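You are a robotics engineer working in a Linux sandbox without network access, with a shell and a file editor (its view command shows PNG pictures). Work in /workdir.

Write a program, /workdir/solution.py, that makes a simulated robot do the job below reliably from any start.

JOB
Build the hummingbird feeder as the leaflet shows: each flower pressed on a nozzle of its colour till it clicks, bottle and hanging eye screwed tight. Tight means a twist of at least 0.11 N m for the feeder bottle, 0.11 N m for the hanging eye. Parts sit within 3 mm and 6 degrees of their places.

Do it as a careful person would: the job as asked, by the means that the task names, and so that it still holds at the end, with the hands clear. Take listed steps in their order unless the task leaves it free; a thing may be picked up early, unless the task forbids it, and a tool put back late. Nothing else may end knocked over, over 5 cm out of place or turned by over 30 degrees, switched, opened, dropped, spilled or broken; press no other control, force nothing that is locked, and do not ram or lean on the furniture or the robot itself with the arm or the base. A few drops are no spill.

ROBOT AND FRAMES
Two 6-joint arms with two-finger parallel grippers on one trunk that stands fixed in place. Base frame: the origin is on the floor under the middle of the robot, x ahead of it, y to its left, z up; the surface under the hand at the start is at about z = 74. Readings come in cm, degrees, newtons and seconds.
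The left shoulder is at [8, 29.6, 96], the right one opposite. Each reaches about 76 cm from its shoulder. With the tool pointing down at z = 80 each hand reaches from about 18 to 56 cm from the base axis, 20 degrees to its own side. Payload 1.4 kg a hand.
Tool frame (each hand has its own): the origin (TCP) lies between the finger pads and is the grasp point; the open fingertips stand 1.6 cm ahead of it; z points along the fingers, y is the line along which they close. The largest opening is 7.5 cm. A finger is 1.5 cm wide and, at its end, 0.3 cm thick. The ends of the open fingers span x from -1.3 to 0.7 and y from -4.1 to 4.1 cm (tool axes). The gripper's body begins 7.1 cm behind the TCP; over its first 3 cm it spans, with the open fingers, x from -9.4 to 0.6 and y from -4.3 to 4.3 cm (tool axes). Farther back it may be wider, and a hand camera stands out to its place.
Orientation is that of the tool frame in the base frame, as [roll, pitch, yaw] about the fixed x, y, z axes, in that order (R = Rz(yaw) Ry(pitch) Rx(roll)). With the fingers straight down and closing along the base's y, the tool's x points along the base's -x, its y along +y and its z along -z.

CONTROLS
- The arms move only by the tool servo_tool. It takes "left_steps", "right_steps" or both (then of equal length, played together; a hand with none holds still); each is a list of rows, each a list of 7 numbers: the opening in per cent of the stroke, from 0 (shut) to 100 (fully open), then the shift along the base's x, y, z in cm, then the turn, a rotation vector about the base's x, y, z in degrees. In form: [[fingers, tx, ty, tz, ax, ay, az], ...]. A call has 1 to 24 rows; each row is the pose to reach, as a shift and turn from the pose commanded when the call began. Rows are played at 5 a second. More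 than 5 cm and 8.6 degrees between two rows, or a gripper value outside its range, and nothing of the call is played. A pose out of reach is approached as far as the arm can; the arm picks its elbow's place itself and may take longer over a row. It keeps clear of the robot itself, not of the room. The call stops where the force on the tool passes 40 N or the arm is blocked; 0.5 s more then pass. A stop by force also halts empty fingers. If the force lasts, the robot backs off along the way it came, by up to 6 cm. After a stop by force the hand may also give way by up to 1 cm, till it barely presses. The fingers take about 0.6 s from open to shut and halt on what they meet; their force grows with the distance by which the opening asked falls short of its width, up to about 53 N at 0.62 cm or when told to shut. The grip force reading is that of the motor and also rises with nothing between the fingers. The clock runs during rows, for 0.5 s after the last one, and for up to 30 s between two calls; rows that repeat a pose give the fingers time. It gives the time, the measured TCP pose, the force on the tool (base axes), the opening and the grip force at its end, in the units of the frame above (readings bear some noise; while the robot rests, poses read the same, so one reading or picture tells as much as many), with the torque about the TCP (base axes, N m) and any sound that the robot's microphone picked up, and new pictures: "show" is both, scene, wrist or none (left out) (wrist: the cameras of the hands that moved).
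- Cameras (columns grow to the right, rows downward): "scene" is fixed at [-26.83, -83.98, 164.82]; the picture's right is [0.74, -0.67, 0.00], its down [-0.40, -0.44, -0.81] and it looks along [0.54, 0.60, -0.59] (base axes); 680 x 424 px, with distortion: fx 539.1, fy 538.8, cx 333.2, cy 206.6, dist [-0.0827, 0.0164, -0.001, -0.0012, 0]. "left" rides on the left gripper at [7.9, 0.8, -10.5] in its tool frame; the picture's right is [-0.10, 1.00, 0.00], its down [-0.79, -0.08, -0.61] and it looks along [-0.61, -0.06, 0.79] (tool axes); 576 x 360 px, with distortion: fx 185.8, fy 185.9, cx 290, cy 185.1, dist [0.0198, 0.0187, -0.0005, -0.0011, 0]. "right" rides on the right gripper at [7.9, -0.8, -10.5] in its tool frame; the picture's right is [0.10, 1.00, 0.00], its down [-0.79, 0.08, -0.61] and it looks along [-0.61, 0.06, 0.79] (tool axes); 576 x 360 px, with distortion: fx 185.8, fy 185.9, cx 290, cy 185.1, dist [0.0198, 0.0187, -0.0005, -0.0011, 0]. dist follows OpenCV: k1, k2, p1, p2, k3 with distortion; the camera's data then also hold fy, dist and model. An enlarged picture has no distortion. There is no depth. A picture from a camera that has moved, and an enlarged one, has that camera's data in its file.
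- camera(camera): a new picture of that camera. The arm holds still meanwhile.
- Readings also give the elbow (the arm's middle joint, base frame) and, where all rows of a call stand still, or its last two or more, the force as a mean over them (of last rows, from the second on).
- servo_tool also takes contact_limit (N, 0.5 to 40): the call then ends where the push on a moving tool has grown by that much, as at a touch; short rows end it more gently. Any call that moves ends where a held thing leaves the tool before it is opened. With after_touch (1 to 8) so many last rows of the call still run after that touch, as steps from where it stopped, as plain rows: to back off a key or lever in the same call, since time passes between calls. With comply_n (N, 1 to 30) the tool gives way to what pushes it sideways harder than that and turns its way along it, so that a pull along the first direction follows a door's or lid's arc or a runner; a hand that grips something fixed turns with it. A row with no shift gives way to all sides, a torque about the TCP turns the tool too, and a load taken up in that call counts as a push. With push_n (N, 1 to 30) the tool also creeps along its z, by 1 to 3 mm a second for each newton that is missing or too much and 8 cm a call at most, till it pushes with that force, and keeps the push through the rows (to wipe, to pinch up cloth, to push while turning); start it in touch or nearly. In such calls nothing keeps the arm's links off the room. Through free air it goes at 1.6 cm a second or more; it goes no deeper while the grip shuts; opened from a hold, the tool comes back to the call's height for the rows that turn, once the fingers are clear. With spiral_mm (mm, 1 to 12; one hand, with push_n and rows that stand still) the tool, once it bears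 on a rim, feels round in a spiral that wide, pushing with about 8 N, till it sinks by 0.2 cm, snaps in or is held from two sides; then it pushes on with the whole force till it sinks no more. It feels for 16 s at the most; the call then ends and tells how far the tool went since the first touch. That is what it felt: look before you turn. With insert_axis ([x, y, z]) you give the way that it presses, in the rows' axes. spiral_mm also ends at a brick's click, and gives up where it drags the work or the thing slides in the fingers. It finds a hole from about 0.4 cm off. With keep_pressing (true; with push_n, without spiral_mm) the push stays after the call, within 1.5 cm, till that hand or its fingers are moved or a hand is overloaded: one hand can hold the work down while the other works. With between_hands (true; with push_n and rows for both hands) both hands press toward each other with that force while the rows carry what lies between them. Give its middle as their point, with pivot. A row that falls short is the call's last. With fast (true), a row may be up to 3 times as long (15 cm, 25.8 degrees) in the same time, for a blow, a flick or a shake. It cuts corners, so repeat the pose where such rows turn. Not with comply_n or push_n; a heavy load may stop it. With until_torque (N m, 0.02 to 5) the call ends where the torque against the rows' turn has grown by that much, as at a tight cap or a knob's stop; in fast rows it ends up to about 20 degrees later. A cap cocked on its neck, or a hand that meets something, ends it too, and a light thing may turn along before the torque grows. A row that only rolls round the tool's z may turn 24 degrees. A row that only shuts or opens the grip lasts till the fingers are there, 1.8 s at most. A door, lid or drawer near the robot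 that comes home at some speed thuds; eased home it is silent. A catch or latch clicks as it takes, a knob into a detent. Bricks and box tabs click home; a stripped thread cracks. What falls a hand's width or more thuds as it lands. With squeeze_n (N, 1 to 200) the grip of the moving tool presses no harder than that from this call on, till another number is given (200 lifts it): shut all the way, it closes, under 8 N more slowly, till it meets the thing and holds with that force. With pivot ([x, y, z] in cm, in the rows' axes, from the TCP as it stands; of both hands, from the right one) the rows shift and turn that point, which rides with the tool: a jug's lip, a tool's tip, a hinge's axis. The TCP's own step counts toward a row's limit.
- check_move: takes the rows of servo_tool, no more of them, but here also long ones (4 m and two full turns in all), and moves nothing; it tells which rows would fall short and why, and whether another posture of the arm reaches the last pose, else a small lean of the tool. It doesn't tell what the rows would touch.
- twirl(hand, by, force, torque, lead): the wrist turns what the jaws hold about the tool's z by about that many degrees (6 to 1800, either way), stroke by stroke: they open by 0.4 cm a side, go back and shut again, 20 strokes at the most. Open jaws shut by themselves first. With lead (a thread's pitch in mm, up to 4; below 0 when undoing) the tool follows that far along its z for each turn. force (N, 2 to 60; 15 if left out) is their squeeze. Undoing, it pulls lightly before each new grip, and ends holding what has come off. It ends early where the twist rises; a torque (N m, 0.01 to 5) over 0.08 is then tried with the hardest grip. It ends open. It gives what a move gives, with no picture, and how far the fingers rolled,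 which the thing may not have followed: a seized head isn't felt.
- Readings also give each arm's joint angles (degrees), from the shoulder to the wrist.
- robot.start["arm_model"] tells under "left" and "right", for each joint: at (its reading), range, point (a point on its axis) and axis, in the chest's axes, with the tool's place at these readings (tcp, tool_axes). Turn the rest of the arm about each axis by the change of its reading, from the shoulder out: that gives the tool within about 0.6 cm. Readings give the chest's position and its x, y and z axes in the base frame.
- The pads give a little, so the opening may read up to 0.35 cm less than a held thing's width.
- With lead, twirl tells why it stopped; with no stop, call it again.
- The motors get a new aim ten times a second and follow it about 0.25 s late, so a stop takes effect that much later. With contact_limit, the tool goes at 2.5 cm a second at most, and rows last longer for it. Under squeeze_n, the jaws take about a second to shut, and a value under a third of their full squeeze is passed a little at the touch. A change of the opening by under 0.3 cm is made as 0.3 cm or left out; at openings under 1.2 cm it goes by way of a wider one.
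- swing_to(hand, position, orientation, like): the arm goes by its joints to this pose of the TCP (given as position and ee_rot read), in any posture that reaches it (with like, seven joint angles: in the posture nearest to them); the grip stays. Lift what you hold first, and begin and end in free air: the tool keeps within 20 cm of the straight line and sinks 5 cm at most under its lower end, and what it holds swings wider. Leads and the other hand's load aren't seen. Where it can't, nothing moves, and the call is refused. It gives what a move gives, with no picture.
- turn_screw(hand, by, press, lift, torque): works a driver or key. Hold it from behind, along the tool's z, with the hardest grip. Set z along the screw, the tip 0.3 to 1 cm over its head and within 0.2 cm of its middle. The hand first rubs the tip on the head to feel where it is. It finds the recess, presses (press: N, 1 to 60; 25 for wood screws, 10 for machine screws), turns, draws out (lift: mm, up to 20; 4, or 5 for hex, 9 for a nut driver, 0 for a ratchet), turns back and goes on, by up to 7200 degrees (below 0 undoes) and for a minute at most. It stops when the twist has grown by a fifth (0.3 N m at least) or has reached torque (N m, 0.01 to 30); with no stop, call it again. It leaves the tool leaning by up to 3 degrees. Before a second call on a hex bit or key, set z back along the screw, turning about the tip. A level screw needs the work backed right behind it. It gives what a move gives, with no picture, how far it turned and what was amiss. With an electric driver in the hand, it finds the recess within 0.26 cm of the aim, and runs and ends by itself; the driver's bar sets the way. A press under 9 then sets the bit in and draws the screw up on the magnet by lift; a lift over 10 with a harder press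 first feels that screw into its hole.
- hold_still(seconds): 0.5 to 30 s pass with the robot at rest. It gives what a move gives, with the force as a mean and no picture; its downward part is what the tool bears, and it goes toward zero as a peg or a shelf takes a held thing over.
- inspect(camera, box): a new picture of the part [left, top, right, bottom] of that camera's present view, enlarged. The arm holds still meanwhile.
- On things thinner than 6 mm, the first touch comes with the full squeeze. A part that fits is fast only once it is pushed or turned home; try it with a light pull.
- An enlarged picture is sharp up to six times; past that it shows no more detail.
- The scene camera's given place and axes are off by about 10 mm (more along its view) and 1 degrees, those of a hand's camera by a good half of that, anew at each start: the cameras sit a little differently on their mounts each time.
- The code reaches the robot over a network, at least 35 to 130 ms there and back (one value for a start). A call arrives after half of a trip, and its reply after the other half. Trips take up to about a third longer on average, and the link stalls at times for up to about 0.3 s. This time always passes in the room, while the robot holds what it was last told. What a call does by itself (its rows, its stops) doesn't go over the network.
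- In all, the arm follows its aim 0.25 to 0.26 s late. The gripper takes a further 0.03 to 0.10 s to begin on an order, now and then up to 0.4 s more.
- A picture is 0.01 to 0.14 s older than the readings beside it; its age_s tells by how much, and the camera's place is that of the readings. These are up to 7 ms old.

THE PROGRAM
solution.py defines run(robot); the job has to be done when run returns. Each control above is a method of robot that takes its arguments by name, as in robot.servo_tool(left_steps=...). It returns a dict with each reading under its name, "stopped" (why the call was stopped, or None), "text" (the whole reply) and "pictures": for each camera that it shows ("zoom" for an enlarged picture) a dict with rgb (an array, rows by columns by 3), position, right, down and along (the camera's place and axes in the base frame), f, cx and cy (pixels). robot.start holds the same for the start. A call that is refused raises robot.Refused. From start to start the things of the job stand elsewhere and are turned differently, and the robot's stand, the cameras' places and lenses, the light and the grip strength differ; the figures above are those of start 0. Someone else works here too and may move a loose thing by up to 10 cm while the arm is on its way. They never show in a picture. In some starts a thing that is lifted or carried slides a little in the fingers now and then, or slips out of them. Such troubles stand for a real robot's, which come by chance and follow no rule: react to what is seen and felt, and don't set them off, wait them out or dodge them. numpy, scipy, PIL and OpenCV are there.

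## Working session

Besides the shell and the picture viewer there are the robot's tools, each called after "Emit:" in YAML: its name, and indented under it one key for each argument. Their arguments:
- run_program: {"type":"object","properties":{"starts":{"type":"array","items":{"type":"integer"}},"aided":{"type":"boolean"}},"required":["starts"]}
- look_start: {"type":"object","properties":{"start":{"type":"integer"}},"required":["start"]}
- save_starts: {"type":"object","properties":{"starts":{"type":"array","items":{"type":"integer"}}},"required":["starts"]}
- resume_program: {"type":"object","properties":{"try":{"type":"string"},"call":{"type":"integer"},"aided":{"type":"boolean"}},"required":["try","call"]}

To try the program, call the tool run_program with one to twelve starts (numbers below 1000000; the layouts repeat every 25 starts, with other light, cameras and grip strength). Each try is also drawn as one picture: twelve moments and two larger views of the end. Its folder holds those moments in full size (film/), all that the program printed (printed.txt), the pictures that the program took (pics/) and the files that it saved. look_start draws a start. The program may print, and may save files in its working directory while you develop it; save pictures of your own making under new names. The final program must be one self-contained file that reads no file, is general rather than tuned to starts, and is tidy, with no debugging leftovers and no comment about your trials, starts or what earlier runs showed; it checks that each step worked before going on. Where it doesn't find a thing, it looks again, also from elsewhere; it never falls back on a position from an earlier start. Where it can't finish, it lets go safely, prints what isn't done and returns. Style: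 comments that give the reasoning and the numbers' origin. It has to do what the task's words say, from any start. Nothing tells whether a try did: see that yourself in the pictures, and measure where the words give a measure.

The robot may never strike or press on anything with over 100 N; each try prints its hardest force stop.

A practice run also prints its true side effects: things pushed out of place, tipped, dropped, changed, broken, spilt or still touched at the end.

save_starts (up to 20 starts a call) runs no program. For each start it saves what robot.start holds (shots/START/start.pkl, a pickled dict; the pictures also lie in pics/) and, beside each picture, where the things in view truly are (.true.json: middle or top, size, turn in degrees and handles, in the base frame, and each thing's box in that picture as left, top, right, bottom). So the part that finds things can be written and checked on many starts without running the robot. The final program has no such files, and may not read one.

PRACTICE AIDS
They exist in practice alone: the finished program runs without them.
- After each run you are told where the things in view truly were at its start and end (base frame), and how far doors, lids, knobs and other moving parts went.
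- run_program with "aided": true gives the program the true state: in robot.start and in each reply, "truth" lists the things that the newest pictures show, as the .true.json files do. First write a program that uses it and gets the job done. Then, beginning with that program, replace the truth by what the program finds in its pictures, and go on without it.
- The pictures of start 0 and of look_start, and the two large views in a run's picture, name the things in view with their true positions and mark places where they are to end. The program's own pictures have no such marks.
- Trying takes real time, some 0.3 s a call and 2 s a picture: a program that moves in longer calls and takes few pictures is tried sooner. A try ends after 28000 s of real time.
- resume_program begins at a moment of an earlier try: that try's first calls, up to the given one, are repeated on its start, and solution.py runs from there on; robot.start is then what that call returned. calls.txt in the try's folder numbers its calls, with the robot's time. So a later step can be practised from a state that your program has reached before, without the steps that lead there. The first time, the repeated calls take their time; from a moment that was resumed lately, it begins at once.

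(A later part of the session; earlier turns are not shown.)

```bash
cd /workdir; cat src/50_arm.py; cat src/65_survey.py
```

```text
# -------------------------------------------------------------------- arms

FULL_GAP = 7.5
EMPTY_GAP = 0.35  # half of the thinnest place that is gripped, the eye's ring
# N m per radian, from the force readings against the joints' lag behind their commands.
JOINT_STIFFNESS = np.array([80, 80, 80, 10, 10, 10])
# What may be wrong in an arm's readings, as (usual value, deviation): the joints' zeros, the
# seat of its foot, the seat of the gripper, sag under its own weight, and a rest that changes
# with the posture. Together they make the 2 to 6 degrees that the readings are said to be off.
ARM_ERRORS = np.array([(0, 2.2)] * 6
                      + [(0, .8), (0, .8), (0, .6), (-.4, 1), (-1.3, 1), (0, 1)]
                      + [(.1, .15), (0, .15), (-.35, .15), (0, .5), (-.3, .5), (0, .5)]
                      + [(.3, .4), (.3, .4), (.5, .6), (.4, .5)]
                      + [(0, .1)] * 3 + [(0, .25)] * 3)
# The play in the gears, as the hand's camera shows it: yaw and shoulder trail their readings by this much.
BACKLASH = np.array([.15, .055, 0, 0, 0, 0])
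# How far friction usually holds each joint behind its command, from the readings of free moves.
SLACK = np.array([.3, .85, .42, .38, .28, .35])
# The soft arm swings on after a sudden halt, so the last row of a fine move is split in these shares.
EASING = (.55, .82, .95)


class Arm:
    """One arm: where its tool truly is, and moves that allow for the joints' friction.

    A joint comes to rest behind its command by its `slack`, in the `way` it last moved, so that
    much is added to every command. Rows are relative to the last command, which cannot be read
    and is lost at a stop; so each move through free air corrects both `command` and `slack`.
    """

    def __init__(self, robot, beliefs, side):
        self.robot, self.beliefs, self.side = robot, beliefs, side
        self.own = beliefs.add(ARM_ERRORS[:, 1], ARM_ERRORS[:, 0])
        self.foot = pose(arm_foot(side) - 6 * UP)
        self.way, self.lag = np.zeros(6), Beliefs()
        self.command_error, self.slack_error = self.lag.add([.4] * 3 + [.8] * 3), self.lag.add([.22] * 6)
        self.opening, self.held, self.width = FULL_GAP, None, 0.0
        self.home = False  # whether the held part is, or may be, fast on the feeder
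        self.refuge = None  # the place in free air from which the tool has gone straight into close quarters
        self.command = self.aim = self.q = self.joints_read(robot.start)
        self.gap, self.twist = robot.start[side + '_finger_gap'], 0.0
        mount = inverse(forward(side, self.q)) @ picture_pose(robot.start['pictures'][side])
        self.camera = Camera(beliefs, side, self, mount, 0.5, 0.6)

    def joints_read(self, reply):
        turn = Rotation.from_euler('xyz', reply[self.side + '_ee_rot'], degrees=True).as_matrix()
        return joints_for(self.side, pose(reply[self.side + '_position'], turn))

    def read(self, reply, ways=0):
        """Take in a reply; `ways` are the signs of those joints' last moves that took up all play."""
        q = self.joints_read(reply)
        q = np.clip(np.where(ways, q - ways, self.q), q - BACKLASH, q + BACKLASH)
        moved = length(q - self.q)
        keep = np.exp(-moved / 30) * (0.85 if moved > 0.2 else 1)
        self.beliefs.fade(self.own[22:], keep, (1 - keep ** 2) * np.diag(ARM_ERRORS[22:, 1] ** 2))
        # The last centimetre or two of reach that the readings show may not be there in truth.
        stretch = 0.06 * (min(q[2], 55) - min(self.q[2], 55)) * rz(q[0])[:, 0]
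        self.beliefs.fade(self.own[22:25], 1, np.outer(stretch, stretch))
        # Sag and friction change with the load on the joints.
        keep = np.exp(-moved / 60)
        self.lag.fade(self.slack_error, keep, (1 - keep ** 2) * 0.22 ** 2 * np.eye(6))
        self.lag.fade(self.command_error, 1, (0.0015 * moved + 0.025) ** 2 * np.eye(6))
        self.q, self.gap, self.twist = q, reply[self.side + '_finger_gap'], reply[self.side + '_torque'][2]
        self.home = self.home or 'snap' in (reply.get('heard') or '')

    @property
    def slack(self):
        return np.clip(SLACK + self.lag.x[self.slack_error], 0.05, 1.6)

    def numbers(self):
        return self.own

    def pose(self, x=None, q=None):
        """The true pose of the tool at the joint readings q."""
        errors, q = (self.beliefs.x if x is None else x)[self.own], self.q if q is None else q
        places, tool = skeleton(self.side, q)
        levers = (apply(tool, [-4, 0, -9.5]) - places) @ rz(q[0]) / 30
        q = q + errors[:6] + np.r_[0, errors[18:22] * [*levers[:3, 0], -levers[3, 1]], 0]
        T = self.foot @ pose(errors[6:9], rot(errors[9:12])) @ inverse(self.foot) @ forward(self.side, q)
        return nudged(T @ pose(errors[12:15], rot(errors[15:18])), errors[22:])

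    @property
    def place(self):
        return self.pose()[:3, 3]

    def joints(self, T, rounds=2, most_lean=10):
        """The joint readings at which the tool truly has the pose T.

        High up or far out, wrist or elbow come to their ends; a steep tool then leans out a little, to keep its place.
        """
        q = joints_for(self.side, T)
        for _ in range(rounds):
            q = joints_for(self.side, T @ inverse(self.pose(q=q)) @ forward(self.side, q))
        for _ in range(most_lean):
            if q[3] > highest(q)[3] - 2 or (q[2] < JOINT_LOW[2] and T[2, 2] < -0.7):
                T = nudged(T, np.r_[0, 0, 0, -rz(q[0])[:, 1]])
                q = joints_for(self.side, T @ inverse(self.pose(q=q)) @ forward(self.side, q))
        return q

    def bearing(self, point):
        return heading(point[:2] - self.foot[:2, 3])

    def distance(self, point):
        return length(point[..., :2] - self.foot[:2, 3])

    def bodies(self, with_links):
        solids = [(finger_solids(self.gap) + [PALM], self.pose())]
        if with_links:
            T = self.pose()
            chain = [self.foot[:3, 3] - 3 * UP, *skeleton(self.side, self.q)[0], apply(T, [-4.4, 0, -10])]
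            links = [rod(a, b, 4.5) for a, b in zip(chain, chain[1:])]
            solids.append((links + [rod(apply(T, [0, 0, -12]), apply(T, CAMERA_PLACE), 1.8)], np.eye(4)))
        return solids

    def send(self, poses, ways=0, **options):
        """Play commanded poses as rows, in as many calls as it takes."""
        for first in range(0, len(poses), 24):
            start, batch = forward(self.side, self.command), poses[first:first + 24]
            rows = [[100 * self.opening / FULL_GAP, *change_between(start, T).tolist()] for T in batch]
            try:
                reply = self.robot.servo_tool(**{self.side + '_steps': rows}, **options)
            except self.robot.Refused as refusal:
                self.aim = self.q
                raise Trouble(f'a move of the {self.side} hand was refused: {refusal}') from refusal
            self.read(reply, ways)
            self.command = joints_for(self.side, batch[-1])
            if reply['stopped'] or 'out of reach' in reply['text']:
                self.lag.fade(self.command_error, 1, np.eye(6))
            if reply['stopped']:
                self.command, self.aim, self.way = self.q, self.q, np.zeros(6)
                # Whatever stopped the arm may also hold it further off its readings than usual.
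                self.beliefs.fade(self.own[22:], 1, np.diag(5 * ARM_ERRORS[22:, 1]) ** 2)
            if self.held is not None and (self.gap < EMPTY_GAP or 'left the tool' in (reply['stopped'] or '')):
                self.miss_load()
            if reply['stopped']:
                raise Trouble(f'the {self.side} hand was stopped: {reply["stopped"]}')

    def miss_load(self):
        """The held thing has slipped out. It may still stand between the fingers, so they leave straight upwards."""
        thing, self.held, self.aim = self.held, None, self.q
        thing.lose()
        self.opening = min(FULL_GAP, self.width + 1.2)
        rise = TABLE_Z + thing.part.height + 2.5 - self.place[2]
        if rise > 0:
            self.refuge = self.place + rise * UP
        raise Trouble(f'the {thing.name} has left the {self.side} hand')

    def follow(self, path, pace=3.5, push=None, eased=False, fast=False):
        """Go through the joint angles in `path`, at most `pace` cm and 7 degrees a row.

        `push` is the force in N with which the tool shall bear down meanwhile; it is 0 for a
        move that may end in a touch and None for one through free air.
        """
        poses, command, run = [forward(self.side, self.command)], self.command, np.zeros(6)
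        for q in path:
            way = np.where(np.abs(q - self.aim) > 0.1, np.sign(q - self.aim), self.way)
            run = run * (way == self.way) + np.abs(q - self.aim)
            aim = np.clip(q + way * self.slack + self.strain(q, push), JOINT_LOW - 3, JOINT_HIGH - 0.4)
            poses += self.rows_between(command, aim, pace, 20 if fast else 7)
            command, self.aim, self.way = aim, q, way
        ways = self.way * (run > 0.5)
        end = [nudged(poses[-2], share * change_between(*poses[-2:])) for share in EASING if eased] + [poses[-1]] * 2
        self.send(poses[1:-1] + end, ways, **({'fast': True} if fast else {}))
        if push is None:
            self.aim = self.q
            self.learn_lag(ways)

    def learn_lag(self, ways):
        """Correct the command and the slack of the joints that moved by where the tool has come to rest."""
        here, command = forward(self.side, self.q), forward(self.side, self.command)
        J = slopes(lambda q: change_between(here, forward(self.side, q)), self.q)
        effect = np.c_[np.eye(6), -J * ways]
        # Even the same move ends 1 mm and 0.15 degrees a joint apart; a joint at rest is anywhere in its slack.
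        noise = np.diag([.1] * 3 + [.05] * 3) ** 2 + (J * np.where(ways, .15, 1.5 * self.slack) ** 2) @ J.T
        surprise = change_between(command, forward(self.side, self.q + ways * self.slack))
        # Friction alone keeps the tool within about a cm of where it is expected.
        if length(surprise[:3]) > 1.5 + 2.5 * np.sqrt(self.lag.P[:3, :3].diagonal().max()):
            self.lag.fade(self.command_error, 1, 0.5 * np.eye(6))
            raise Blocked(f'the {self.side} hand was held back by {length(surprise[:3]):.1f} cm')
        self.lag.weigh(effect, surprise, noise)
        self.command = joints_for(self.side, nudged(command, self.lag.x[self.command_error]))
        self.lag.x[self.command_error] = 0

    def strain(self, q, push):
        """How far each joint's command must lead for a force straight down at the TCP."""
        if not push:
            return 0
        levers = slopes(lambda q: forward(self.side, q)[2, 3], q) * np.degrees(0.01)
        return np.degrees(-push * levers / JOINT_STIFFNESS)

    def rows_between(self, a, b, pace, turn=7):
        count = 1
        while True:
            poses = [forward(self.side, q) for q in np.linspace(a, b, count + 1)]
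            steps = np.array([change_between(A, B) for A, B in zip(poses, poses[1:])])
            excess = max(length(steps[:, :3]).max() / pace, length(steps[:, 3:]).max() / turn)
            if excess <= 1:
                return poses[1:]
            count = int(count * excess) + 1

    def line(self, T):
        """Joint readings along the straight way to T."""
        start = self.pose(q=self.aim)
        change = change_between(start, T)
        count = int(1 + max(length(change[:3]) / 2, length(change[3:]) / 10))
        return [self.joints(nudged(start, change * (k + 1) / count)) for k in range(count)]

    def slide(self, T, pace=1.0, push=None, eased=False):
        self.follow(self.line(T), pace, push, eased)

    def settle(self, T, onward, tolerance=0.12):
        """Come to T with every joint's slack taken up in the way it must move next, along `onward`."""
        for _ in range(4):
            q = self.joints(T)
            way = np.where(self.joints(shifted(T, onward)) >= q, 1, -1)
            self.follow([q - 0.7 * way, q], 1.5, eased=True)
            miss = self.place - T[:3, 3]
            if length(np.cross(miss, unit(onward))) < tolerance and length(miss) < 2.5 * tolerance:
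                break

    def descend(self, T, pace=1.0):
        """Go straight to T, where the tool may touch something; what it falls short by is asked for once more."""
        way = unit(T[:3, 3] - self.place)
        self.slide(T, pace, 0, eased=True)
        short = (T[:3, 3] - self.place) @ way
        if short > 0.25:
            self.slide(shifted(T, way * min(short, 0.6)), pace, 0, eased=True)

    def relax(self):
        """Stop pressing on whatever the tool touches."""
        self.follow([self.q], push=0)

    def withdraw(self):
        self.slide(pose(self.refuge, self.pose()[:3, :3]), 1.5)
        self.refuge = None

    def grip(self, opening, **options):
        self.opening = float(np.clip(opening, 0, FULL_GAP))
        self.send([forward(self.side, self.command)] * 3, **options)


# ------------------------------------------------------- finding the parts

# Six overlapping patches of the table, each enough for one enlarged picture.
PATCHES = [grid([x - 19, x + 19], [y - 23, y + 23], [TABLE_Z]) for x in (35, 65) for y in (-39, 0, 39)]
# Places from which a hand looks over the table: bearing from the arm's foot (counted outwards),
# distance, height and tilt. The first three take in all that the arm can reach.
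LOOKOUTS = [(-40, 36, 97, 5), (-5, 42, 99, 15), (25, 34, 97, 0),
            (-25, 46, 90, 10), (10, 46, 90, 10), (-60, 42, 97, 0), (0, 26, 95, -10), (-15, 56, 90, 25)]


class Survey(Bench):

    def __init__(self, robot):
        super().__init__(robot)
        # The table's ends are not seen; it surely reaches as far to each side as the parts lay at first.
        self.strip = None

    def missing(self):
        return [thing for thing in self.things if not thing.found and thing is not self.dish]

    def search(self, view, wanted, heaped):
        """Search a view for things of one kind, either on the open table or `heaped` on and against
        other things; returns those that were found."""
        part, found = wanted[0].part, []
        for place in blobs(view, part, apply(wanted[0].rests[-1], part.middle)[2])[:10]:
            # A patch belongs to the thing that was right there, else to one that is missing, else
            # to the nearest one, which someone may have moved by 10 cm.
            claims = {t: length((t.middle - place)[:2]) if t.found else 3.5 for t in wanted if t not in found}
            thing = min(claims, key=claims.get, default=None)
            if thing is None or claims[thing] > 14 or view.scale(place) < (6 if part is EYE else 3.3):
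                continue
            family, ray = self.family(thing), unit(place - view.place)
            others, obstacles = self.bodies(view.camera, family), self.obstacles(None, family)
            (distance,), (colour,), _ = cast(others, view.place, ray[None])
            crowded = colour != GROUND or distance_to(obstacles, place[None]) < 0.5
            if crowded != heaped or colour in (UNKNOWN, DARK) or colour == part.colour != RED:
                continue
            lift = heaped * max(0, view.place[2] + distance * ray[2] - TABLE_Z) * UP
            riders = [(t.part.solids, inverse(thing.pose()) @ t.pose()) for t in family[1:]]
            score, T, rest = max((sighting(view, part, shifted(rest, lift), place, others, riders, 10 if heaped else 2)
                                  for rest in thing.rests), key=lambda sighted: sighted[0])
            # The feeder is like nothing else, but its flowers may have turned with it.
            if score > LEAST_SCORE[part] - 0.3 * bool(riders) - 0.1 * heaped:
                self.adopt(view, thing, T, rest)
                found.append(thing)
        return found

    def adopt(self, view, thing, T, rest):
        """Believe that a thing is where the view seems to show it at T, in a rest unless it may lean on another."""
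        upright = abs(rest[2, 2]) > 0.99
        rested = pose(R=rz(heading(T[:3, 0] * rest[0, 0] if upright else T[:3, 2]))) @ rest
        middle = apply(rested, thing.about)
        rested = shifted(rested, view.at_height(view.pixels(apply(T, thing.about)), middle[2]) - middle)
        family = self.family(thing)
        self.nozzles_told &= self.cover not in family
        if len(family) == 1 and distance_to(self.obstacles(None, family), apply(rested, thing.part.skin)) < 0.5:
            thing.put(None, rested, [10, 10, 1, 10, 10, 20])
        else:
            thing.put(None, rested, on_table(10, 20, upright))
            thing.rests = [min(RESTS[thing.part], key=lambda other: abs(other[2, 2] - rest[2, 2]))]
        effect, fit = self.match(view, thing, T)
        if fit.count:
            self.beliefs.learn(effect, fit)

    def update(self, view, heaped=False):
        """Measure all that a view shows, and search it for what is missing or has been moved."""
        seen = self.measure_all(view, self.things)
        if heaped and self.cover.parent is self.basin:
            self.turn_cover(view)
        for part in LEAST_SCORE:
            loose = self.missing() if heaped else [t for t in self.things if t.parent is None and t not in seen]
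            wanted = [thing for thing in loose if thing.part is part]
            if wanted:
                view.T = view.camera.pose()
                seen += self.search(view, wanted, heaped)

    def sweep(self, camera, only_missing=True, heaped=False):
        """Go over the table with a camera: one plain picture, then patch by patch."""
        if camera is not self.scene:
            self.update(self.picture(camera), heaped)
        for patch in PATCHES:
            lens = self.lens(camera)
            if (self.missing() or not only_missing) and lens.shows(lens.pixels(patch.mean(0))):
                self.update(self.picture(camera, patch), heaped)

    def look_out(self, arm, lookout):
        """Take the hand to a lookout; false if the feeder is in the way there."""
        bearing, distance, z, tilt = lookout
        bearing *= SIDE[arm.side]
        T = pose(arm.foot[:3, 3] * [1, 1, 0] + rz(bearing) @ [distance, 0, z], hand_axes(bearing, tilt))
        if self.room(arm, T, self.obstacles(arm), finger_points(FULL_GAP))[2] < 3:
            return False
        self.take_turn(arm)
        self.travel(arm, T)
        return True

    def survey(self):
        """Find all parts, and with their help the errors of arms and cameras."""
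        for arm in self.arms:
            self.park(arm)
        self.sweep(self.scene, only_missing=False)
        for arm in self.arms[::-1]:
            fingers_seen = False
            for lookout in LOOKOUTS[:3]:
                self.look_out(arm, lookout)
                fingers_seen = fingers_seen or self.find_fingers(arm)
                self.update(self.picture(arm.camera))
            if not fingers_seen:
                raise Trouble(f'the {arm.side} camera does not show its fingers')
        self.hunt()
        sides = np.concatenate([apply(thing.pose(), thing.part.skin)[:, 1] for thing in self.things if thing.known])
        self.strip = sides.min(), sides.max()

    def hunt(self):
        """Look from more and more places until no part is missing; at last also on top of other things."""
        arms = sorted(self.arms, key=lambda arm: -arm.place[0])
        for lookouts, heaped in ((LOOKOUTS[:3], False), (LOOKOUTS[3:], False), (LOOKOUTS, True)):
            for arm in arms:
                for lookout in lookouts:
                    if self.missing() and self.look_out(arm, lookout):
                        self.sweep(arm.camera, heaped=heaped)
                        self.sweep(self.scene, heaped=heaped)
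            for thing in self.missing():
                thing.rests = RESTS[thing.part]
        if self.missing():
            raise Gone(f'the {self.missing()[0].name} is nowhere to be seen')
```

```bash
cd /workdir; cat src/60_bench.py
```

```text
# ------------------------------------------------- looking and finding room

# About how many cm the hand moves for a degree of each joint.
JOINT_SWEEP = np.array([.8, .7, .55, .4, .3, .2])
# The leaflet stands at the far side of the table, no nearer than this, and leans back by 1 in 2.
LEAFLET_X = 70
# The room to keep on the way from table, platform, things and leaflet. Over the table it is more
# than the small parts are high, in case one has been moved unseen.
WAY_ROOM = np.array([4.5, 2, 2, 0])
# The share of an outline that must lie on edges. A part that is elsewhere gets a quarter at most; one
# that is there gets two thirds or more, but in the shadow of hand or hood only about a half.
CLEAR, FAINT = 0.55, 0.36
COVER_TURNS = np.arange(0, 360, 5)


class Bench:
    """The robot at its table: what it believes, how it looks, and how it gets about."""

    def __init__(self, robot):
        self.robot, self.beliefs = robot, Beliefs()
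        self.left, self.right = self.arms = [Arm(robot, self.beliefs, side) for side in SIDE]
        self.scene = Camera(self.beliefs, 'scene', None, picture_pose(robot.start['pictures']['scene']), 1.2, 1.0)
        self.lenses = {camera.name: View(robot.start['pictures'][camera.name], camera)
                       for camera in (self.scene, self.left.camera, self.right.camera)}
        parts = [BASIN, COVER, HOOD, BOTTLE, CUP, EYE] + [YELLOW_FLOWER] * 3 + [WHITE_FLOWER] * 3
        self.things = [Thing(self.beliefs, part) for part in parts]
        self.basin, self.cover, self.hood, self.bottle, self.cup, self.eye, *self.flowers = self.things
        self.dish = Thing(self.beliefs, DISH)
        self.things.append(self.dish)
        self.nozzles_told = False  # whether a picture has told the yellow nozzles from the white ones
        self.random = np.random.default_rng(0)

    def other(self, arm):
        return self.right if arm is self.left else self.left

    def family(self, thing):
        """A thing with all that it rests on and all that rests on those, the lowest one first."""
        root = [t for t in [thing] + thing.carriers() if isinstance(t, Thing)][-1]
        return [root] + [t for t in self.things if root in t.carriers()]

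    def lens(self, camera):
        """The camera's plain view as it would be now, for working out what it would show."""
        view = self.lenses[camera.name]
        view.T = camera.pose()
        return view

    def picture(self, camera, points=None):
        """A new picture, enlarged to the given points if there are any."""
        if points is None:
            return View(self.robot.camera(camera=camera.name)['pictures'][camera.name], camera)
        lens = self.lens(camera)
        pixels = np.clip(lens.pixels(points), 0, lens.size)
        # Beyond 6 times, or 32 pixels to the cm, there is no more detail than the shapes have.
        least = max(1 / 6, lens.scale(np.mean(points, 0)) / 32)
        half = lens.size / 2 * np.clip(((np.ptp(pixels, axis=0) + 12) / lens.size).max(), least, 1)
        middle = np.clip((pixels.min(0) + pixels.max(0)) / 2, half, lens.size - half)
        box = np.r_[middle - half, middle + half].astype(int).tolist()
        return View(self.robot.inspect(camera=camera.name, box=box)['pictures']['zoom'], camera)

    def bodies(self, camera, without=()):
        """All that may stand before or behind a thing in that camera's pictures."""
        bodies = [(thing.part.solids, thing.pose()) for thing in self.things if thing.known and thing not in without]
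        for arm in self.arms:
            bodies += arm.bodies(with_links=arm is not camera.parent)
        return bodies + [([PLATFORM], np.eye(4))]

    def match(self, view, thing, seen=None):
        """Fit a thing's outline in a view, within what is believed of both."""
        view.T = view.camera.pose()
        effect, doubt = self.beliefs.doubt(thing, view.camera, thing.about)
        # No single picture is trusted beyond 0.2 mm and a sixth of a pixel, or 0.3 % in depth.
        ray = thing.middle - view.place
        doubt[:3, :3] += np.eye(3) * (0.02 + 0.16 / view.scale(thing.middle)) ** 2 + np.outer(ray, ray) * 0.003 ** 2
        doubt[3:, 3:] += np.eye(3) * 0.2 ** 2
        others = self.bodies(view.camera, [thing])
        return effect, Fit(view, thing.part.solids, thing.about, thing.pose(), doubt, others, seen)

    def measure(self, view, thing, shaded=False):
        """Learn from a thing's outline in a view; false if it is not there."""
        effect, fit = self.match(view, thing)
        shaded = shaded or thing.parent in self.arms or (fit.count > 120 and len(self.family(thing)) > 1)
        if fit.quality < (FAINT if shaded else CLEAR) or fit.surprise > 5.5:
            return False
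        self.beliefs.learn(effect, fit)
        return True

    def measure_all(self, view, things):
        """Measure those things that the view takes in, large ones first; returns those seen."""
        things = [t for t in things
                  if t.known and t.tracked and view.shows(view.pixels(t.middle), -3 * view.scale(t.middle))]
        things.sort(key=lambda t: -t.part.radius * view.scale(t.middle))
        seen = [thing for thing in things if self.measure(view, thing)]
        if self.cover in things and self.cover.parent is self.basin and self.turn_cover(view):
            self.measure(view, self.cover)
        return seen

    def colour_fits(self, view, rise=0.0):
        """How well the colours of nozzles and flowers fit, for each of COVER_TURNS from the believed turn."""
        riders, points, colours = [flower for flower in self.flowers if flower.parent is self.cover], [], []
        for k in range(6):
            place, colour = nozzle_place(k) + rise * UP, (YELLOW, WHITE)[k % 2]
            taken = any(length((flower.local()[:3, 3] - place)[:2]) < 2 for flower in riders)
            points += [place + circle(radius, 2.0 * taken, 8) for radius in (0.8, 1.35)] + [place[None] @ rz(30).T]
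            colours += [colour] * 8 + [colour if taken else RED] * 8 + [RED]
        points = np.vstack([apply(self.cover.pose() @ pose(R=rz(turn)), np.vstack(points)) for turn in COVER_TURNS])
        view.T = view.camera.pose()
        pixels = view.pixels(points).reshape(len(COVER_TURNS), -1, 2)
        before = cast(self.bodies(view.camera, [self.cover, *riders]), view.place, unit(points - view.place))[0]
        free = view.shows(pixels) & (before > length(points - view.place)).reshape(len(COVER_TURNS), -1)
        if free.mean() < 0.45:
            return np.zeros(len(COVER_TURNS))
        seen, expected = sample(view.tints, pixels)[..., :2], TINT[colours, :2]
        return np.array([contrasts(tints[ok]) @ contrasts(expected[ok]) for tints, ok in zip(seen, free)])

    def turn_cover(self, view):
        """Set the cover's believed turn by the colours of its nozzles and flowers; true if it was wrong.

        The outline alone fits every 60 degrees, with yellow and white exchanged. What a hand
        hides is known well enough only for its own camera.
        """
        if any(arm is not view.camera.parent and length(arm.place - self.cover.place) < 15 for arm in self.arms):
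            return False
        fits, riders = self.colour_fits(view), [flower for flower in self.flowers if flower.parent is self.cover]
        wrong = fits.max() > max(0.6, fits.reshape(3, -1)[:, [-1, 0, 1]].max() + 0.12)
        if wrong:
            turned = self.cover.local() @ pose(R=rz(COVER_TURNS[fits.argmax()]))
            self.cover.put(self.basin, turned, [.08, .08, .05, .3, .3, 4])
        if wrong or (fits.max() > 0.6 and not self.nozzles_told):
            self.nozzles_told = not riders or self.match_flowers(view, riders)
        return wrong

    def match_flowers(self, view, riders):
        """The colours repeat every 120 degrees. Believe the turn at which the flowers' outlines fit; false if none."""
        turns, shares = [self.cover.T @ pose(R=rz(turn)) for turn in (0, 120, 240)], []
        for T in turns:
            self.cover.T = T
            fits = [self.match(view, flower)[1] for flower in riders]
            shares.append(sum(fit.quality * fit.count for fit in fits) / (10 + sum(fit.count for fit in fits)))
        self.cover.T = turns[np.argmax(shares) if max(shares) > CLEAR else 0]
        return max(shares) > CLEAR

    def look(self, camera, thing):
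        """Measure a thing in a picture that is enlarged to it; false if it is not there."""
        view = self.picture(camera, apply(thing.pose(), thing.about + 1.15 * (thing.part.skin - thing.about)))
        return self.measure(view, thing, thing.part.colour in (WHITE, PINK) and camera is not self.scene)

    def find_fingers(self, arm):
        """Fit the hand's camera to the fingers that it sees; false, with nothing learnt, if they do not fit."""
        hand = Node(self.beliefs, arm, np.eye(4), np.zeros(6))
        before, qualities = (self.beliefs.x.copy(), self.beliefs.P.copy()), []
        for opening in (FULL_GAP, 2.5):
            arm.grip(opening)
            fingers = grid([-3, 1.5], [-opening / 2 - 2.5, opening / 2 + 2.5], [-2, 2])
            view = self.picture(arm.camera, apply(arm.pose(), fingers))
            effect, doubt = self.beliefs.doubt(hand, arm.camera, hand.about)
            doubt += np.diag([0.02] * 3 + [0.1] * 3) ** 2
            fit = Fit(view, finger_solids(arm.gap), hand.about, arm.pose(), doubt, [([PALM], arm.pose())])
            qualities.append(fit.quality)
            if fit.quality > CLEAR:
                self.beliefs.learn(effect, fit)
        # A fit that has only one of the two fingers right gets a little over a half.
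        if min(qualities) > CLEAR and max(qualities) > 0.7:
            return True
        self.beliefs.x, self.beliefs.P = before
        return False

    def obstacles(self, arm, ignore=()):
        """(pose inverse, bulk cylinders) of all that this arm and its load must not touch.

        A lost thing counts at its last place while it is searched for, as it is likely to be near.
        """
        return [(inverse(t.pose()), t.part.bulk) for t in self.things if t not in ignore and arm not in t.carriers()]

    def load(self, arm):
        """Points on all that the arm carries, in its tool frame."""
        back, carried = inverse(arm.pose()), [t for t in self.things if arm in t.carriers()]
        return np.vstack([np.zeros((0, 3))] + [apply(back @ t.pose(), t.part.skin) for t in carried])

    def room(self, arm, T, obstacles, points=np.zeros((0, 3))):
        """How far hand, forearm and more points of the tool frame are from the table, the
        platform, the obstacles and the leaflet."""
        elbow, pitch = skeleton(arm.side, joints_for(arm.side, T))[0][1:3]
        radii = np.r_[HAND_BALLS[:, 3], np.full(7, 4.0), np.zeros(len(points))]
        points = np.vstack([apply(T, HAND_BALLS[:, :3]), np.linspace(elbow, pitch, 7), apply(T, points)])
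        height = points[:, 2] - TABLE_Z
        plate = np.maximum(PLATFORM.corners.min(0) - points, points - PLATFORM.corners.max(0))
        gaps = np.array([height, length(np.maximum(plate, 0)) - 0.5, LEAFLET_X + 0.5 * height - points[:, 0]])
        return np.insert((gaps - radii).min(1), 2, distance_to(obstacles, points, radii))

    def route(self, arm, T, wanted):
        """Joint readings on a way to T that keeps the `wanted` room, or None.

        Where the straight way is barred, trees grow from both ends till they meet (RRT-connect).
        """
        obstacles = self.obstacles(arm)
        points = np.vstack([self.load(arm)] + [finger_points(gap) for gap in (arm.gap, arm.opening or arm.gap)])
        start, goal, ends = arm.q, arm.joints(T), [arm.pose(), T]
        rooms = [self.room(arm, end, obstacles, points) for end in ends]

        def free(q):
            # Near either end, the need grows from the room that this end has.
            here = arm.pose(q=q)
            needs = [room - 0.3 + 0.25 * length(here[:3, 3] - end[:3, 3]) for room, end in zip(rooms, ends)]
            return (self.room(arm, here, obstacles, points) >= np.min([wanted, *needs], 0)).all()

        def steps(a, b):
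            return np.linspace(a, b, int(2 + length((b - a) * JOINT_SWEEP) / 1.5))[1:]

        def grow(tree, target):
            way = min(tree, key=lambda way: length((way[-1] - target) * JOINT_SWEEP))
            for k, q in enumerate(itertools.takewhile(free, steps(way[-1], target))):
                way = way + [q]
                if k % 3 == 2:
                    tree.append(way)
            return way

        trees, halfway = [[[start]], [[goal]]], forward(arm.side, (start + goal) / 2)
        arches = [goal] + [joints_for(arm.side, shifted(halfway, rise * UP)) for rise in (3, 6, 10, 15)]
        for k in range(300):
            anywhere = start + self.random.random() * (goal - start) + self.random.normal(size=6) * min(3 + k, 25)
            target = np.clip(arches[k] if k < len(arches) else anywhere, JOINT_LOW + 1, JOINT_HIGH - 1)
            first = grow(trees[k % 2], target)
            second = grow(trees[1 - k % 2], first[-1])
            if np.allclose(first[-1], second[-1]):
                way = (first + second[::-1])[::-1 if k % 2 else 1]
                for _ in range(40 if k else 0):
                    i, j = sorted(self.random.integers(len(way), size=2))
                    cut = list(steps(way[i], way[j]))
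                    if len(cut) < j - i and all(map(free, cut)):
                        way[i + 1:j + 1] = cut
                return way[2:-1:2] + [goal] if k else [goal]
        return None

    def travel(self, arm, T):
        way = self.route(arm, T, WAY_ROOM) or self.route(arm, T, WAY_ROOM / 2)
        if way is None:
            raise Trouble(f'there is no free way for the {arm.side} hand')
        arm.refuge, back = None, way[-2::-1] + [arm.q]
        try:
            arm.follow(way)
            if length(arm.place - T[:3, 3]) > 2:
                raise Blocked(f'the {arm.side} hand did not get where it should')
        except Blocked:
            arm.follow(back, push=0)
            raise

    def park(self, arm):
        """Out to the side and a little back, clear of the other arm and of the scene camera's view."""
        T = pose([2, 53.5 * SIDE[arm.side], 99], hand_axes(100 * SIDE[arm.side]))
        if length(arm.place - T[:3, 3]) > 3:
            self.travel(arm, T)

    def take_turn(self, arm):
        """Only one arm at a time works over the table."""
        self.park(self.other(arm))


def distance_to(obstacles, points, radii=0.0):
    least = np.inf
    for back, bulk in obstacles:
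        local = apply(back, points)
        out = length(local[:, :2])[:, None] - bulk[:, 0]
        over = np.maximum(bulk[:, 1] - local[:, 2:], local[:, 2:] - bulk[:, 2])
        gaps = np.hypot(np.maximum(out, 0), np.maximum(over, 0)) + np.minimum(np.maximum(out, over), 0)
        least = min(least, (gaps.min(1) - radii).min())
    return least
```

```bash
cd /workdir; cat src/70_handling.py
```

```text
# ------------------------------------------------------ picking and placing

# The middle of the pads' tips in the tool frame.
PAD_TIP = np.array([-0.15, 0, 1.52])
# Beyond these tilts the palm (negative) or the camera (positive) meets the table.
TILTS = (0, 10, -10, 20, -20, 30, -30, 38, -38, 44, 48, 52)
# Where a part is taken when it stands, lies or is upside down: height on its axis, width there,
# how far the tips go past that point, and how far above it the hand waits and looks.
FLOWER_GRIPS = [(1.78, 3.11, .8, 3.2), (1.78, 3.11, .8, 3.6), (.4, 1.8, .8, 3.2)]
GRIPS = {BASIN: [(4.4, 3.18, 1.3, 3.8)], COVER: [(1.3, 4.5, .65, 3.2)], HOOD: [(2.85, 2.7, .65, 3.2)],
         CUP: [(1.3, 4.4, .8, 3.2), (.95, 4.4, .9, 4.2), (.6, 4.4, .8, 3.2)],
         YELLOW_FLOWER: FLOWER_GRIPS, WHITE_FLOWER: FLOWER_GRIPS,
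         BOTTLE: [(9.9, 5.6, 1.2, 3.6), (8.5, 5.6, .9, 4.9)], EYE: [(2.69, .82, .9, 2.8), (.55, 2.45, .6, 3.2)]}
# With the cover on, only the end of the basin's post stands free.
POST_END = (5.1, 3.18, .45, 3.2)
# Squeeze in N: firm, as the parts are rigid and are pressed or twisted in the same grip.
SQUEEZE = 40
# How high the gripped place stands above the table on a part that lies.
LYING_TOPS = {BOTTLE: 5.62, CUP: 4.46, YELLOW_FLOWER: 3.0, WHITE_FLOWER: 3.0}
# How far a held thing may shift and turn in the fingers on one way.
SLIDE = np.array([.15, .05, .15, 1.5, 2.5, 1.5])
# Tilts and rolls for a thing that is too far off for a grasp. The arm reaches furthest with the hand
# almost level, and then the hand has to lie on its side to keep the camera off the table.
LEVEL_HAND, STEEP_HAND = ((67, 64, 60), (90, -90)), ((20, 30, 40, 50), (0, 90, -90))
# A petal is pinched with the tips this far from the flower's axis and this high over its foot: the lower
# finger just meets the tube, and comes up under the petal before the upper one can push it off.
PETAL_PINCH, PETAL_HEIGHT = 0.3, 1.5
# The first opening keeps that finger off the table. Small steps and a soft squeeze do not flick the flower away.
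PETAL_OPENINGS, PETAL_SQUEEZE = (1.9, 1.55, 1.2, .87, .54), 7
# A push in N that is sure to keep a touch, in spite of the joints' friction.
LIGHT_PUSH = 2.5
# The feeder is built where the right hand can still turn the eye on its top, and both hands
# reach its nozzles. The basin's perch and a finger's room make the radius that is kept clear.
SITE_RADIUS = 11.5


class Grasp:
    """The fingers closing along `across` on a thing, tilted about that line from pointing `down`."""

    def __init__(self, thing, grip, down, across, tilt):
        height, self.width, depth, self.rise = grip
        point, down = apply(thing.pose(), height * UP), unit(down - across * (across @ down))
        R = rot(-tilt * across) @ np.c_[np.cross(across, down), across, down]
        self.thing, self.point, self.opening = thing, height * UP, min(FULL_GAP, self.width + 1.5)
        self.held = inverse(pose(point - R @ (PAD_TIP - depth * UP), R)) @ thing.pose()
        # The tilt that the tool has when it holds the thing upright.
        self.slant = np.degrees(np.arctan2(-self.held[0, 2], -self.held[2, 2]))

    @property
    def T(self):
        return self.thing.pose() @ inverse(self.held)


def grasps(thing, tilts=TILTS, covered=False):
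    """The ways to take a thing as it stands or lies."""
    T, part = thing.pose(), thing.part
    axis = T[:3, 2]
    if abs(axis[2]) > 0.8:
        # A flower sits firmly with one petal on one pad and two on the other; the eye by its flats.
        step = {72: 36, 180: 180}.get(part.period, 15)
        grip, down = POST_END if covered else GRIPS[part][0 if axis[2] > 0 else -1], -axis * np.sign(axis[2])
        lines = [T[:3, :3] @ rz(turn)[:, 0] for turn in range(0, 360, step)]
    else:
        leans = range(-30, 31, 10) if part is BOTTLE else [0]
        grip, down = GRIPS[part][:2][-1], -UP
        lines = [sign * rot(axis * lean) @ unit(np.cross(UP, axis)) for lean in leans for sign in (1, -1)]
    return [Grasp(thing, grip, down, across, tilt) for across in lines for tilt in tilts]


def end_grasps(thing):
    """The ways to take the lying eye by its two ends: the only far-reaching ones if it lies across the arm."""
    axis = thing.pose()[:3, 2]
    if thing.part is not EYE or abs(axis[2]) > 0.8:
        return []
    # The ring's end may be down on the table, so the tips go as low as they can.
    grip = (1.95, 4.15, thing.middle[2] - TABLE_Z - 0.55, 3.2)
    return [Grasp(thing, grip, -UP, sign * unit(axis * [1, 1, 0]), tilt) for sign in (1, -1) for tilt in TILTS]


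def backed_off(T, rise):
    """The tool drawn back, half along its fingers and half upwards, by about `rise` in height."""
    way = UP - T[:3, 2]
    return shifted(T, way * rise / max(way[2], 1.5))


def lowest_tip(R):
    """The way from the TCP to the lowest edge of the shut fingertips, for the tool axes R."""
    corners = finger_points(0)
    corners = corners[corners[:, 2] > 1.5] @ R.T
    return corners[corners[:, 2] < corners[:, 2].min() + 0.1].mean(0)


def stretched_hands(bearing, tilts, rolls):
    return [hand_axes(bearing + swing, tilt) @ rz(roll)
            for swing in range(-24, 25, 8) for tilt in tilts for roll in rolls]


def steady_rests(part):
    """The ways in which a part is set down, the best first; the eye is too shaky on its foot."""
    return RESTS[part][:0:-1] if part is EYE else RESTS[part]


def crest(thing):
    """The place on a thing on which the fingertips bear to draw it."""
    part, T = thing.part, thing.pose()
    if abs(T[2, 2]) > 0.8:
        return np.r_[thing.middle[:2], apply(T, part.skin)[:, 2].max()]
    if part is EYE:
        # Its round foot would roll out from under them, so they bear on its ring, which lies flat or on its edge.
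        return apply(T, GRIPS[EYE][0][0] * UP) + (0.3 if abs(T[2, 0]) > 0.7 else 1.4) * UP
    return np.r_[apply(T, GRIPS[part][1][0] * UP)[:2], TABLE_Z + LYING_TOPS[part]]


def spun(T, step=15):
    return [T @ pose(R=rz(spin)) for spin in range(0, 360, step)]


class Goal:
    """Where a thing shall go: any of some `seats` in the frame of its host (None for the table).

    It is clear of the host at `clear` above its seat. `slants` is the range of Grasp.slant that will do.
    """

    def __init__(self, host, seats, clear=0.5, slants=(-180, 180)):
        self.host, self.seats, self.clear, self.slants = host, seats, clear, slants

    def pose(self, seat, height=0.0):
        raised = shifted(seat, height * UP)
        return raised if self.host is None else self.host.pose() @ raised


class Handling(Survey):

    def __init__(self, robot):
        super().__init__(robot)
        self.site = None
        # After a failure, chance enters the choices, so that the same thing is not tried again.
        self.whim = 0.0

    def choose(self, arm, options, gaps, most=np.inf):
        """The best (cost, anything) of (tool poses, anything) options, or None.

        The arm must reach all poses of an option with room round hand and forearm. `gaps` lists
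        (points of the tool frame, obstacles) that may come closer than that in the first pose.
        """
        rough = []
        for poses, extra in options:
            q = joints_for(arm.side, poses[0])
            if leeway(q) > -6:
                tilt = angle_between(poses[0][:3, 2], -UP)
                # A stretched arm sags, and answers poorly to small steps.
                cost = tilt ** 2 / 60 + 0.04 * abs(q[5]) + 0.05 * abs(q[4]) + 0.5 * max(0, 60 - q[2])
                rough.append((cost + self.whim * self.random.random(), poses, extra))
        best, obstacles = None, self.obstacles(arm)
        for cost, poses, extra in sorted(rough, key=lambda option: option[0]):
            if cost >= most:
                break
            joints = np.array([arm.joints(T, 1, 0) for T in poses])
            spare = min(map(leeway, joints))
            # With the elbow almost straight, its friction alone can read as a force that stops the arm.
            cost += 1.5 * max(0, 8 - spare) + max(0, 45 - joints[:, 2].min()) ** 2 / 6
            if spare < 2 or cost >= most:
                continue
            body = min(self.room(arm, T, obstacles).min() for T in poses)
            tips = min(distance_to(near, apply(poses[0], points)) for points, near in gaps)
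            cost += 15 * max(0, 1.2 - body) + 15 * max(0, 0.8 - tips)
            if body > 0.35 and tips > 0.15 and apply(poses[0], gaps[0][0])[:, 2].min() > TABLE_Z + 0.2 and cost < most:
                best, most = (cost, extra), cost
        return best

    def choose_grasp(self, arm, options, most=np.inf):
        gaps = [(finger_points(options[0].opening), self.obstacles(arm, [options[0].thing]))]
        return self.choose(arm, [([g.T, backed_off(g.T, g.rise)], g) for g in options], gaps, most)

    def choose_seat(self, arm, thing, held, width, goal, most=np.inf):
        """The best (cost, seat) for a thing that has the pose `held` in the tool frame."""
        hosts = self.family(goal.host) if goal.host else []
        gaps = [(finger_points(width + 1.2), self.obstacles(arm, self.family(thing))),
                (apply(held, thing.part.skin), self.obstacles(arm, self.family(thing) + hosts))]
        options = [([goal.pose(seat, h) @ inverse(held) for h in (0, goal.clear + 1.5)], seat) for seat in goal.seats]
        return self.choose(arm, options, gaps, most)

    def plan(self, thing, goal, options):
        """The best (arm, grasp) with which a thing can be both taken and brought to a goal, or None."""
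        groups = {}
        for grasp in options:
            if goal.slants[0] <= grasp.slant <= goal.slants[1]:
                groups.setdefault(round(grasp.slant / 4), []).append(grasp)
        best, most = None, np.inf
        for key in sorted(groups, key=abs):
            for arm in self.arms:
                taking = self.choose_grasp(arm, groups[key], most)
                if taking:
                    cost, grasp = taking
                    placing = self.choose_seat(arm, thing, grasp.held, grasp.width, goal, most - cost)
                    if placing:
                        best, most = (arm, grasp), cost + placing[0]
        return best

    def see(self, arm, thing):
        """Measure a thing on the table, or the feeder, from the hand that is over it."""
        if self.look(arm.camera, thing):
            return
        view, family = self.picture(arm.camera), self.family(thing)
        others_seen = self.measure_all(view, [t for t in family if t is not thing])
        if not self.measure(view, thing):
            (thing if others_seen else family[0]).lose()
            raise Trouble(f'the {thing.name} is not where it was')

    def approach(self, arm, thing, T, rise):
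        """Look at a thing from `rise` above the tool pose T, where the hand harms nothing if it has been moved."""
        above = backed_off(T, rise)
        if length(arm.place - above[:3, 3]) > 3 and leeway(arm.joints(above)) > 0:
            self.travel(arm, above)
            if thing not in self.measure_all(self.picture(arm.camera), self.things):
                self.see(arm, thing)

    def see_held(self, arm, share=1.0):
        """Measure how the thing sits in the fingers, allowing for more and more of a slide."""
        for share in (share, 2.5, 5):
            arm.held.unsettle(SLIDE * share)
            if self.look(arm.camera, arm.held):
                return
        raise Trouble(f'the {arm.held.name} does not sit in the {arm.side} hand as it did')

    def close_on(self, arm, grasp):
        """Bring the open fingers round a thing from just above it, and shut them."""
        thing = grasp.thing
        arm.descend(grasp.T)
        if length(arm.place - grasp.T[:3, 3]) > 0.6:
            raise Trouble(f'the fingers met something beside the {thing.name}')
        arm.grip(0, squeeze_n=SQUEEZE)
        if arm.gap < EMPTY_GAP:
            thing.lose()
        if abs(arm.gap - grasp.width + 0.1) > 0.45:
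            raise Trouble(f'the fingers closed to {arm.gap} cm on the {thing.name}')
        # Closing centres the thing between the pads, and may rock one that lies.
        held, upright = inverse(arm.pose()) @ thing.pose(), abs(thing.pose()[2, 2]) > 0.8
        held[1, 3] -= apply(held, grasp.point)[1]
        thing.put(arm, held, [.05, .06, .05, .5, .5, 3] if upright else [.1, .06, .1, 4, 2, 4])
        arm.held, arm.width = thing, grasp.width

    def hover(self, arm, grasp):
        """Wait with open fingers just above a grasp, and correct it by what the hand's camera shows."""
        self.travel(arm, backed_off(grasp.T, grasp.rise))
        for _ in range(3):
            self.see(arm, grasp.thing)
            hover = backed_off(grasp.T, grasp.rise)
            miss = length(arm.place - hover[:3, 3])
            if miss > 2.5 or min(leeway(arm.joints(T)) for T in (grasp.T, hover)) < -1:
                raise Trouble(f'the {grasp.thing.name} is not where its grasp was planned')
            arm.settle(hover, grasp.T[:3, 3] - hover[:3, 3])
            if miss < 0.5:
                break
        arm.refuge = hover[:3, 3]

    def pick(self, arm, grasp):
        """Take a thing from the table; false if a closer look shows that this grasp will not do."""
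        self.take_turn(arm)
        arm.opening = grasp.opening
        self.approach(arm, grasp.thing, grasp.T, grasp.rise + 5)
        if not self.choose_grasp(arm, [grasp]):
            return False
        self.hover(arm, grasp)
        self.close_on(arm, grasp)
        arm.withdraw()
        self.see_held(arm)
        return True

    def take(self, thing, goal):
        """Get a thing into a hand so that it can be brought to a goal; returns that arm.

        If no grasp suits both ends, the thing is first put down in a better place or position.
        """
        for _ in range(8):
            plan = self.plan(thing, goal, grasps(thing, covered=self.cover.parent is thing))
            if plan is None:
                self.fetch(thing)
            elif self.pick(*plan):
                return plan[0]
        raise Trouble(f'no way is found to take the {thing.name}')

    def holding(self, arm, goal, seat, height):
        """The tool pose that holds the thing `height` above a seat."""
        return goal.pose(seat, height) @ inverse(arm.held.local())

    def carry(self, arm, goal):
        """Carry the held thing to above one of the goal's seats; returns that seat."""
        thing = arm.held
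        choice = self.choose_seat(arm, thing, thing.local(), arm.gap, goal)
        if choice is None:
            raise Trouble(f'the {thing.name} cannot be brought to its place as it is held')
        self.travel(arm, self.holding(arm, goal, choice[1], goal.clear + 1.5))
        return choice[1]

    def let_go(self, arm, thing, host, T, deviation):
        """Take the load off the held thing, believed at T on its host, and open the fingers."""
        thing.put(host, T, deviation)
        arm.held, arm.refuge = None, backed_off(arm.pose(), 3.2)[:3, 3]
        arm.relax()
        arm.grip(arm.gap + 1.2)

    def berths(self, thing, rest):
        """A goal of free places on the table, off the site and within easy reach of a hand."""
        upright, rest = abs(rest[2, 2]) > 0.99, shifted(rest, -apply(rest, thing.about) * [1, 1, 0])
        size = length(apply(rest, thing.part.skin)[:, :2]).max()
        obstacles, spots, seats = self.obstacles(None, [thing]), [], []
        low, high = np.clip(np.add(self.strip, [size / 2, -size / 2]), -46, 46)
        for spot in grid(np.arange(26, 57, 2), np.arange(low, high, 2), [0]):
            arm = min(self.arms, key=lambda arm: arm.distance(spot))
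            # At about 36 cm from its foot, an arm can tilt its hand furthest to all sides.
            off, from_site = abs(arm.distance(spot) - 36), length((spot - self.site)[:2])
            room = min(distance_to(obstacles, spot + [[0, 0, TABLE_Z + 1]]), from_site - SITE_RADIUS + 1.5) - size
            if off < (14 if upright else 5) and room > 2:
                cost = 0.1 * length((spot - thing.middle)[:2]) + 0.3 * off + 2 * max(0, off - 8)
                cost += 2 * max(0, 7 - room) + 0.3 * max(0, 28 - from_site)
                spots.append((cost + self.whim * self.random.random() / 2, arm.bearing(spot), spot))
        for _ in range(4):
            if spots:
                _, bearing, spot = min(spots, key=lambda s: s[0])
                spots = [s for s in spots if length(s[2] - spot) > 7]
                # A lying thing can be stood up unless its foot points at the arm.
                for turn in [0] if upright else (180, 140, -140, 100, -100, 70, -70):
                    seats += spun(pose(spot, rz(bearing + turn)) @ rest, 15 if upright else thing.part.period or 20)
        # A lying thing may have rocked in the fingers; it will rock back when it is let go.
        if thing.part.period and not upright:
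            seats = [seat @ pose(R=rz(rock)) for seat in seats for rock in (0, 8, -8)]
        return Goal(None, seats)

    def set_down(self, arm, goal, rest=STANDING):
        """Put the held thing on the table, and see that it stays there."""
        thing = arm.held
        seat = self.carry(arm, goal)
        with contextlib.suppress(Trouble):  # however it sits in the fingers, it has to be put down
            self.see_held(arm)
        self.measure_all(self.picture(arm.camera), [t for t in self.things if t is not thing])
        arm.settle(self.holding(arm, goal, seat, 1.2), -UP, 0.3)
        # The table's height is known to 3 mm; the soft joints make that a light touch.
        arm.descend(self.holding(arm, goal, seat, -0.2), 0.5)
        seat = shifted(seat, (thing.middle - apply(seat, thing.about)) * [1, 1, 0])
        self.let_go(arm, thing, None, seat, on_table(0.3, 5, abs(rest[2, 2]) > 0.99))
        thing.rests = [rest]
        arm.withdraw()
        if not self.look(arm.camera, thing) and not self.look(self.scene, thing):
            thing.lose()
            raise Trouble(f'the {thing.name} did not stay where it was set down')

    def fetch(self, thing):
        """Bring a thing into easy reach, as upright as one grasp allows."""
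        rests, options = steady_rests(thing.part), grasps(thing, covered=self.cover.parent is thing)
        for rest in [rest for rest in rests if rest[2, 2] > thing.pose()[2, 2] - 0.1] or rests:
            goal = self.berths(thing, rest)
            plan = self.plan(thing, goal, options) or self.plan(thing, goal, end_grasps(thing))
            if plan:
                if self.pick(*plan):
                    self.set_down(plan[0], goal, rest)
                return
        standing_flower = thing in self.flowers and thing.pose()[2, 2] > 0.8
        if not (standing_flower and self.tug(thing)) and not self.drag(thing):
            raise Trouble(f'the {thing.name} is out of reach')

    def pulls(self, thing):
        """(arm, shift) for the free ways on which a thing can be drawn to an arm, the best first."""
        skin, others = apply(thing.pose(), thing.part.skin), self.obstacles(None, [thing])
        arms = sorted(self.arms, key=lambda arm: arm.distance(thing.middle))
        for arm, far, aside in itertools.product(arms, (11, 7, 4), (0, 25, -25, 50, -50)):
            pull = -far * rz(arm.bearing(thing.middle) + aside)[:, 0]
            if min(distance_to(others, skin + pull * share) for share in (0.33, 0.67, 1)) > 0.8:
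                yield arm, pull

    def tug(self, flower):
        """Bring a standing flower nearer by a petal's edge, as it tips over if drawn; false if there is no way."""
        petals = apply(flower.pose(), PETAL_HEIGHT * UP)
        gaps = [(finger_points(PETAL_OPENINGS[0]), self.obstacles(None, [flower]))]
        for arm, pull in self.pulls(flower):
            poses = [pose(petals - PETAL_PINCH * unit(R[:, 2] * [1, 1, 0]) - R @ PAD_TIP, R)
                     for R in stretched_hands(arm.bearing(petals), *LEVEL_HAND)]
            options = [([shifted(T, way + back) for way in (0, pull / 2, pull) for back in (0, -2.2 * T[:3, 2])], T)
                       for T in poses]
            choice = self.choose(arm, options, gaps)
            if choice:
                self.pinch(arm, flower, choice[1], pull)
                return True
        return False

    def pinch(self, arm, flower, T, pull):
        self.take_turn(arm)
        arm.opening, back, planned = PETAL_OPENINGS[0], -2.2 * T[:3, 2], flower.middle

        def seen_pinch():
            self.see(arm, flower)
            if length(flower.middle - planned) > 2.5:
                raise Trouble(f'the {flower.name} is not where its pinch was planned')
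            return shifted(T, flower.middle - planned)

        self.approach(arm, flower, T, 8)
        self.travel(arm, shifted(T, flower.middle - planned + back + 2.5 * UP))
        for _ in range(2):
            arm.settle(shifted(seen_pinch(), back), -back, 0.2)
        arm.refuge = arm.place
        arm.descend(shifted(T, flower.middle - planned + back / 4), 0.5)
        arm.descend(seen_pinch(), 0.3)
        # Until it is set down, the flower may spring out of this grip to anywhere.
        flower.lose()
        for opening in PETAL_OPENINGS[1:]:
            arm.grip(opening, squeeze_n=PETAL_SQUEEZE)
        if arm.gap < PETAL_OPENINGS[-1] + 0.03:
            raise Trouble(f'the fingers missed the petal of the {flower.name}')
        start, arm.refuge = arm.pose(), arm.refuge + pull
        arm.slide(shifted(start, 1.3 * UP), push=0)
        arm.slide(shifted(start, pull + 1.3 * UP), 1.5)
        arm.descend(shifted(start, pull - 0.1 * UP), 0.4)
        flower.put(None, shifted(flower.pose(), (arm.place - start[:3, 3]) * [1, 1, 0]), on_table(0.7, 10))
        arm.grip(PETAL_OPENINGS[0])
        arm.withdraw()
        self.see(arm, flower)

    def drag(self, thing):
        """Lay the shut fingers on a thing and draw it nearer; false if there is no way."""
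        top = crest(thing)
        for hand, (arm, pull) in itertools.product((LEVEL_HAND, STEEP_HAND), self.pulls(thing)):
            # The tips press a little beyond the middle, or the friction on the table tips the thing towards the hand.
            poses = [pose(top - 0.5 * unit(pull) - lowest_tip(R), R) for R in stretched_hands(arm.bearing(top), *hand)]
            options = [([U, backed_off(U, 2.2), shifted(U, pull / 2), shifted(U, pull)], U) for U in poses]
            choice = self.choose(arm, options, [(finger_points(0), self.obstacles(None, [thing]))])
            if choice:
                self.draw(arm, thing, choice[1], pull)
                return True
        return False

    def draw(self, arm, thing, T, pull):
        self.take_turn(arm)
        planned, arm.opening = crest(thing), 2.5
        self.approach(arm, thing, T, 8)
        self.travel(arm, backed_off(shifted(T, crest(thing) - planned), 3))
        self.see(arm, thing)
        T, arm.opening = shifted(T, crest(thing) - planned), 0
        arm.settle(shifted(T, 1.5 * UP), -UP, 0.3)
        arm.refuge = arm.place + UP
        arm.descend(shifted(T, -0.2 * UP), 0.4)
        start = arm.pose()
        arm.slide(start, 0.5, LIGHT_PUSH)
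        arm.slide(shifted(start, pull), 0.8, LIGHT_PUSH)
        moved = shifted(thing.pose(), (arm.place - start[:3, 3]) * [1, 1, 0])
        thing.put(None, moved, on_table(1, 20, abs(moved[2, 2]) > 0.8))
        arm.refuge = arm.place + 3.5 * UP
        arm.relax()
        arm.withdraw()
        arm.grip(2.5)
        self.see(arm, thing)
```

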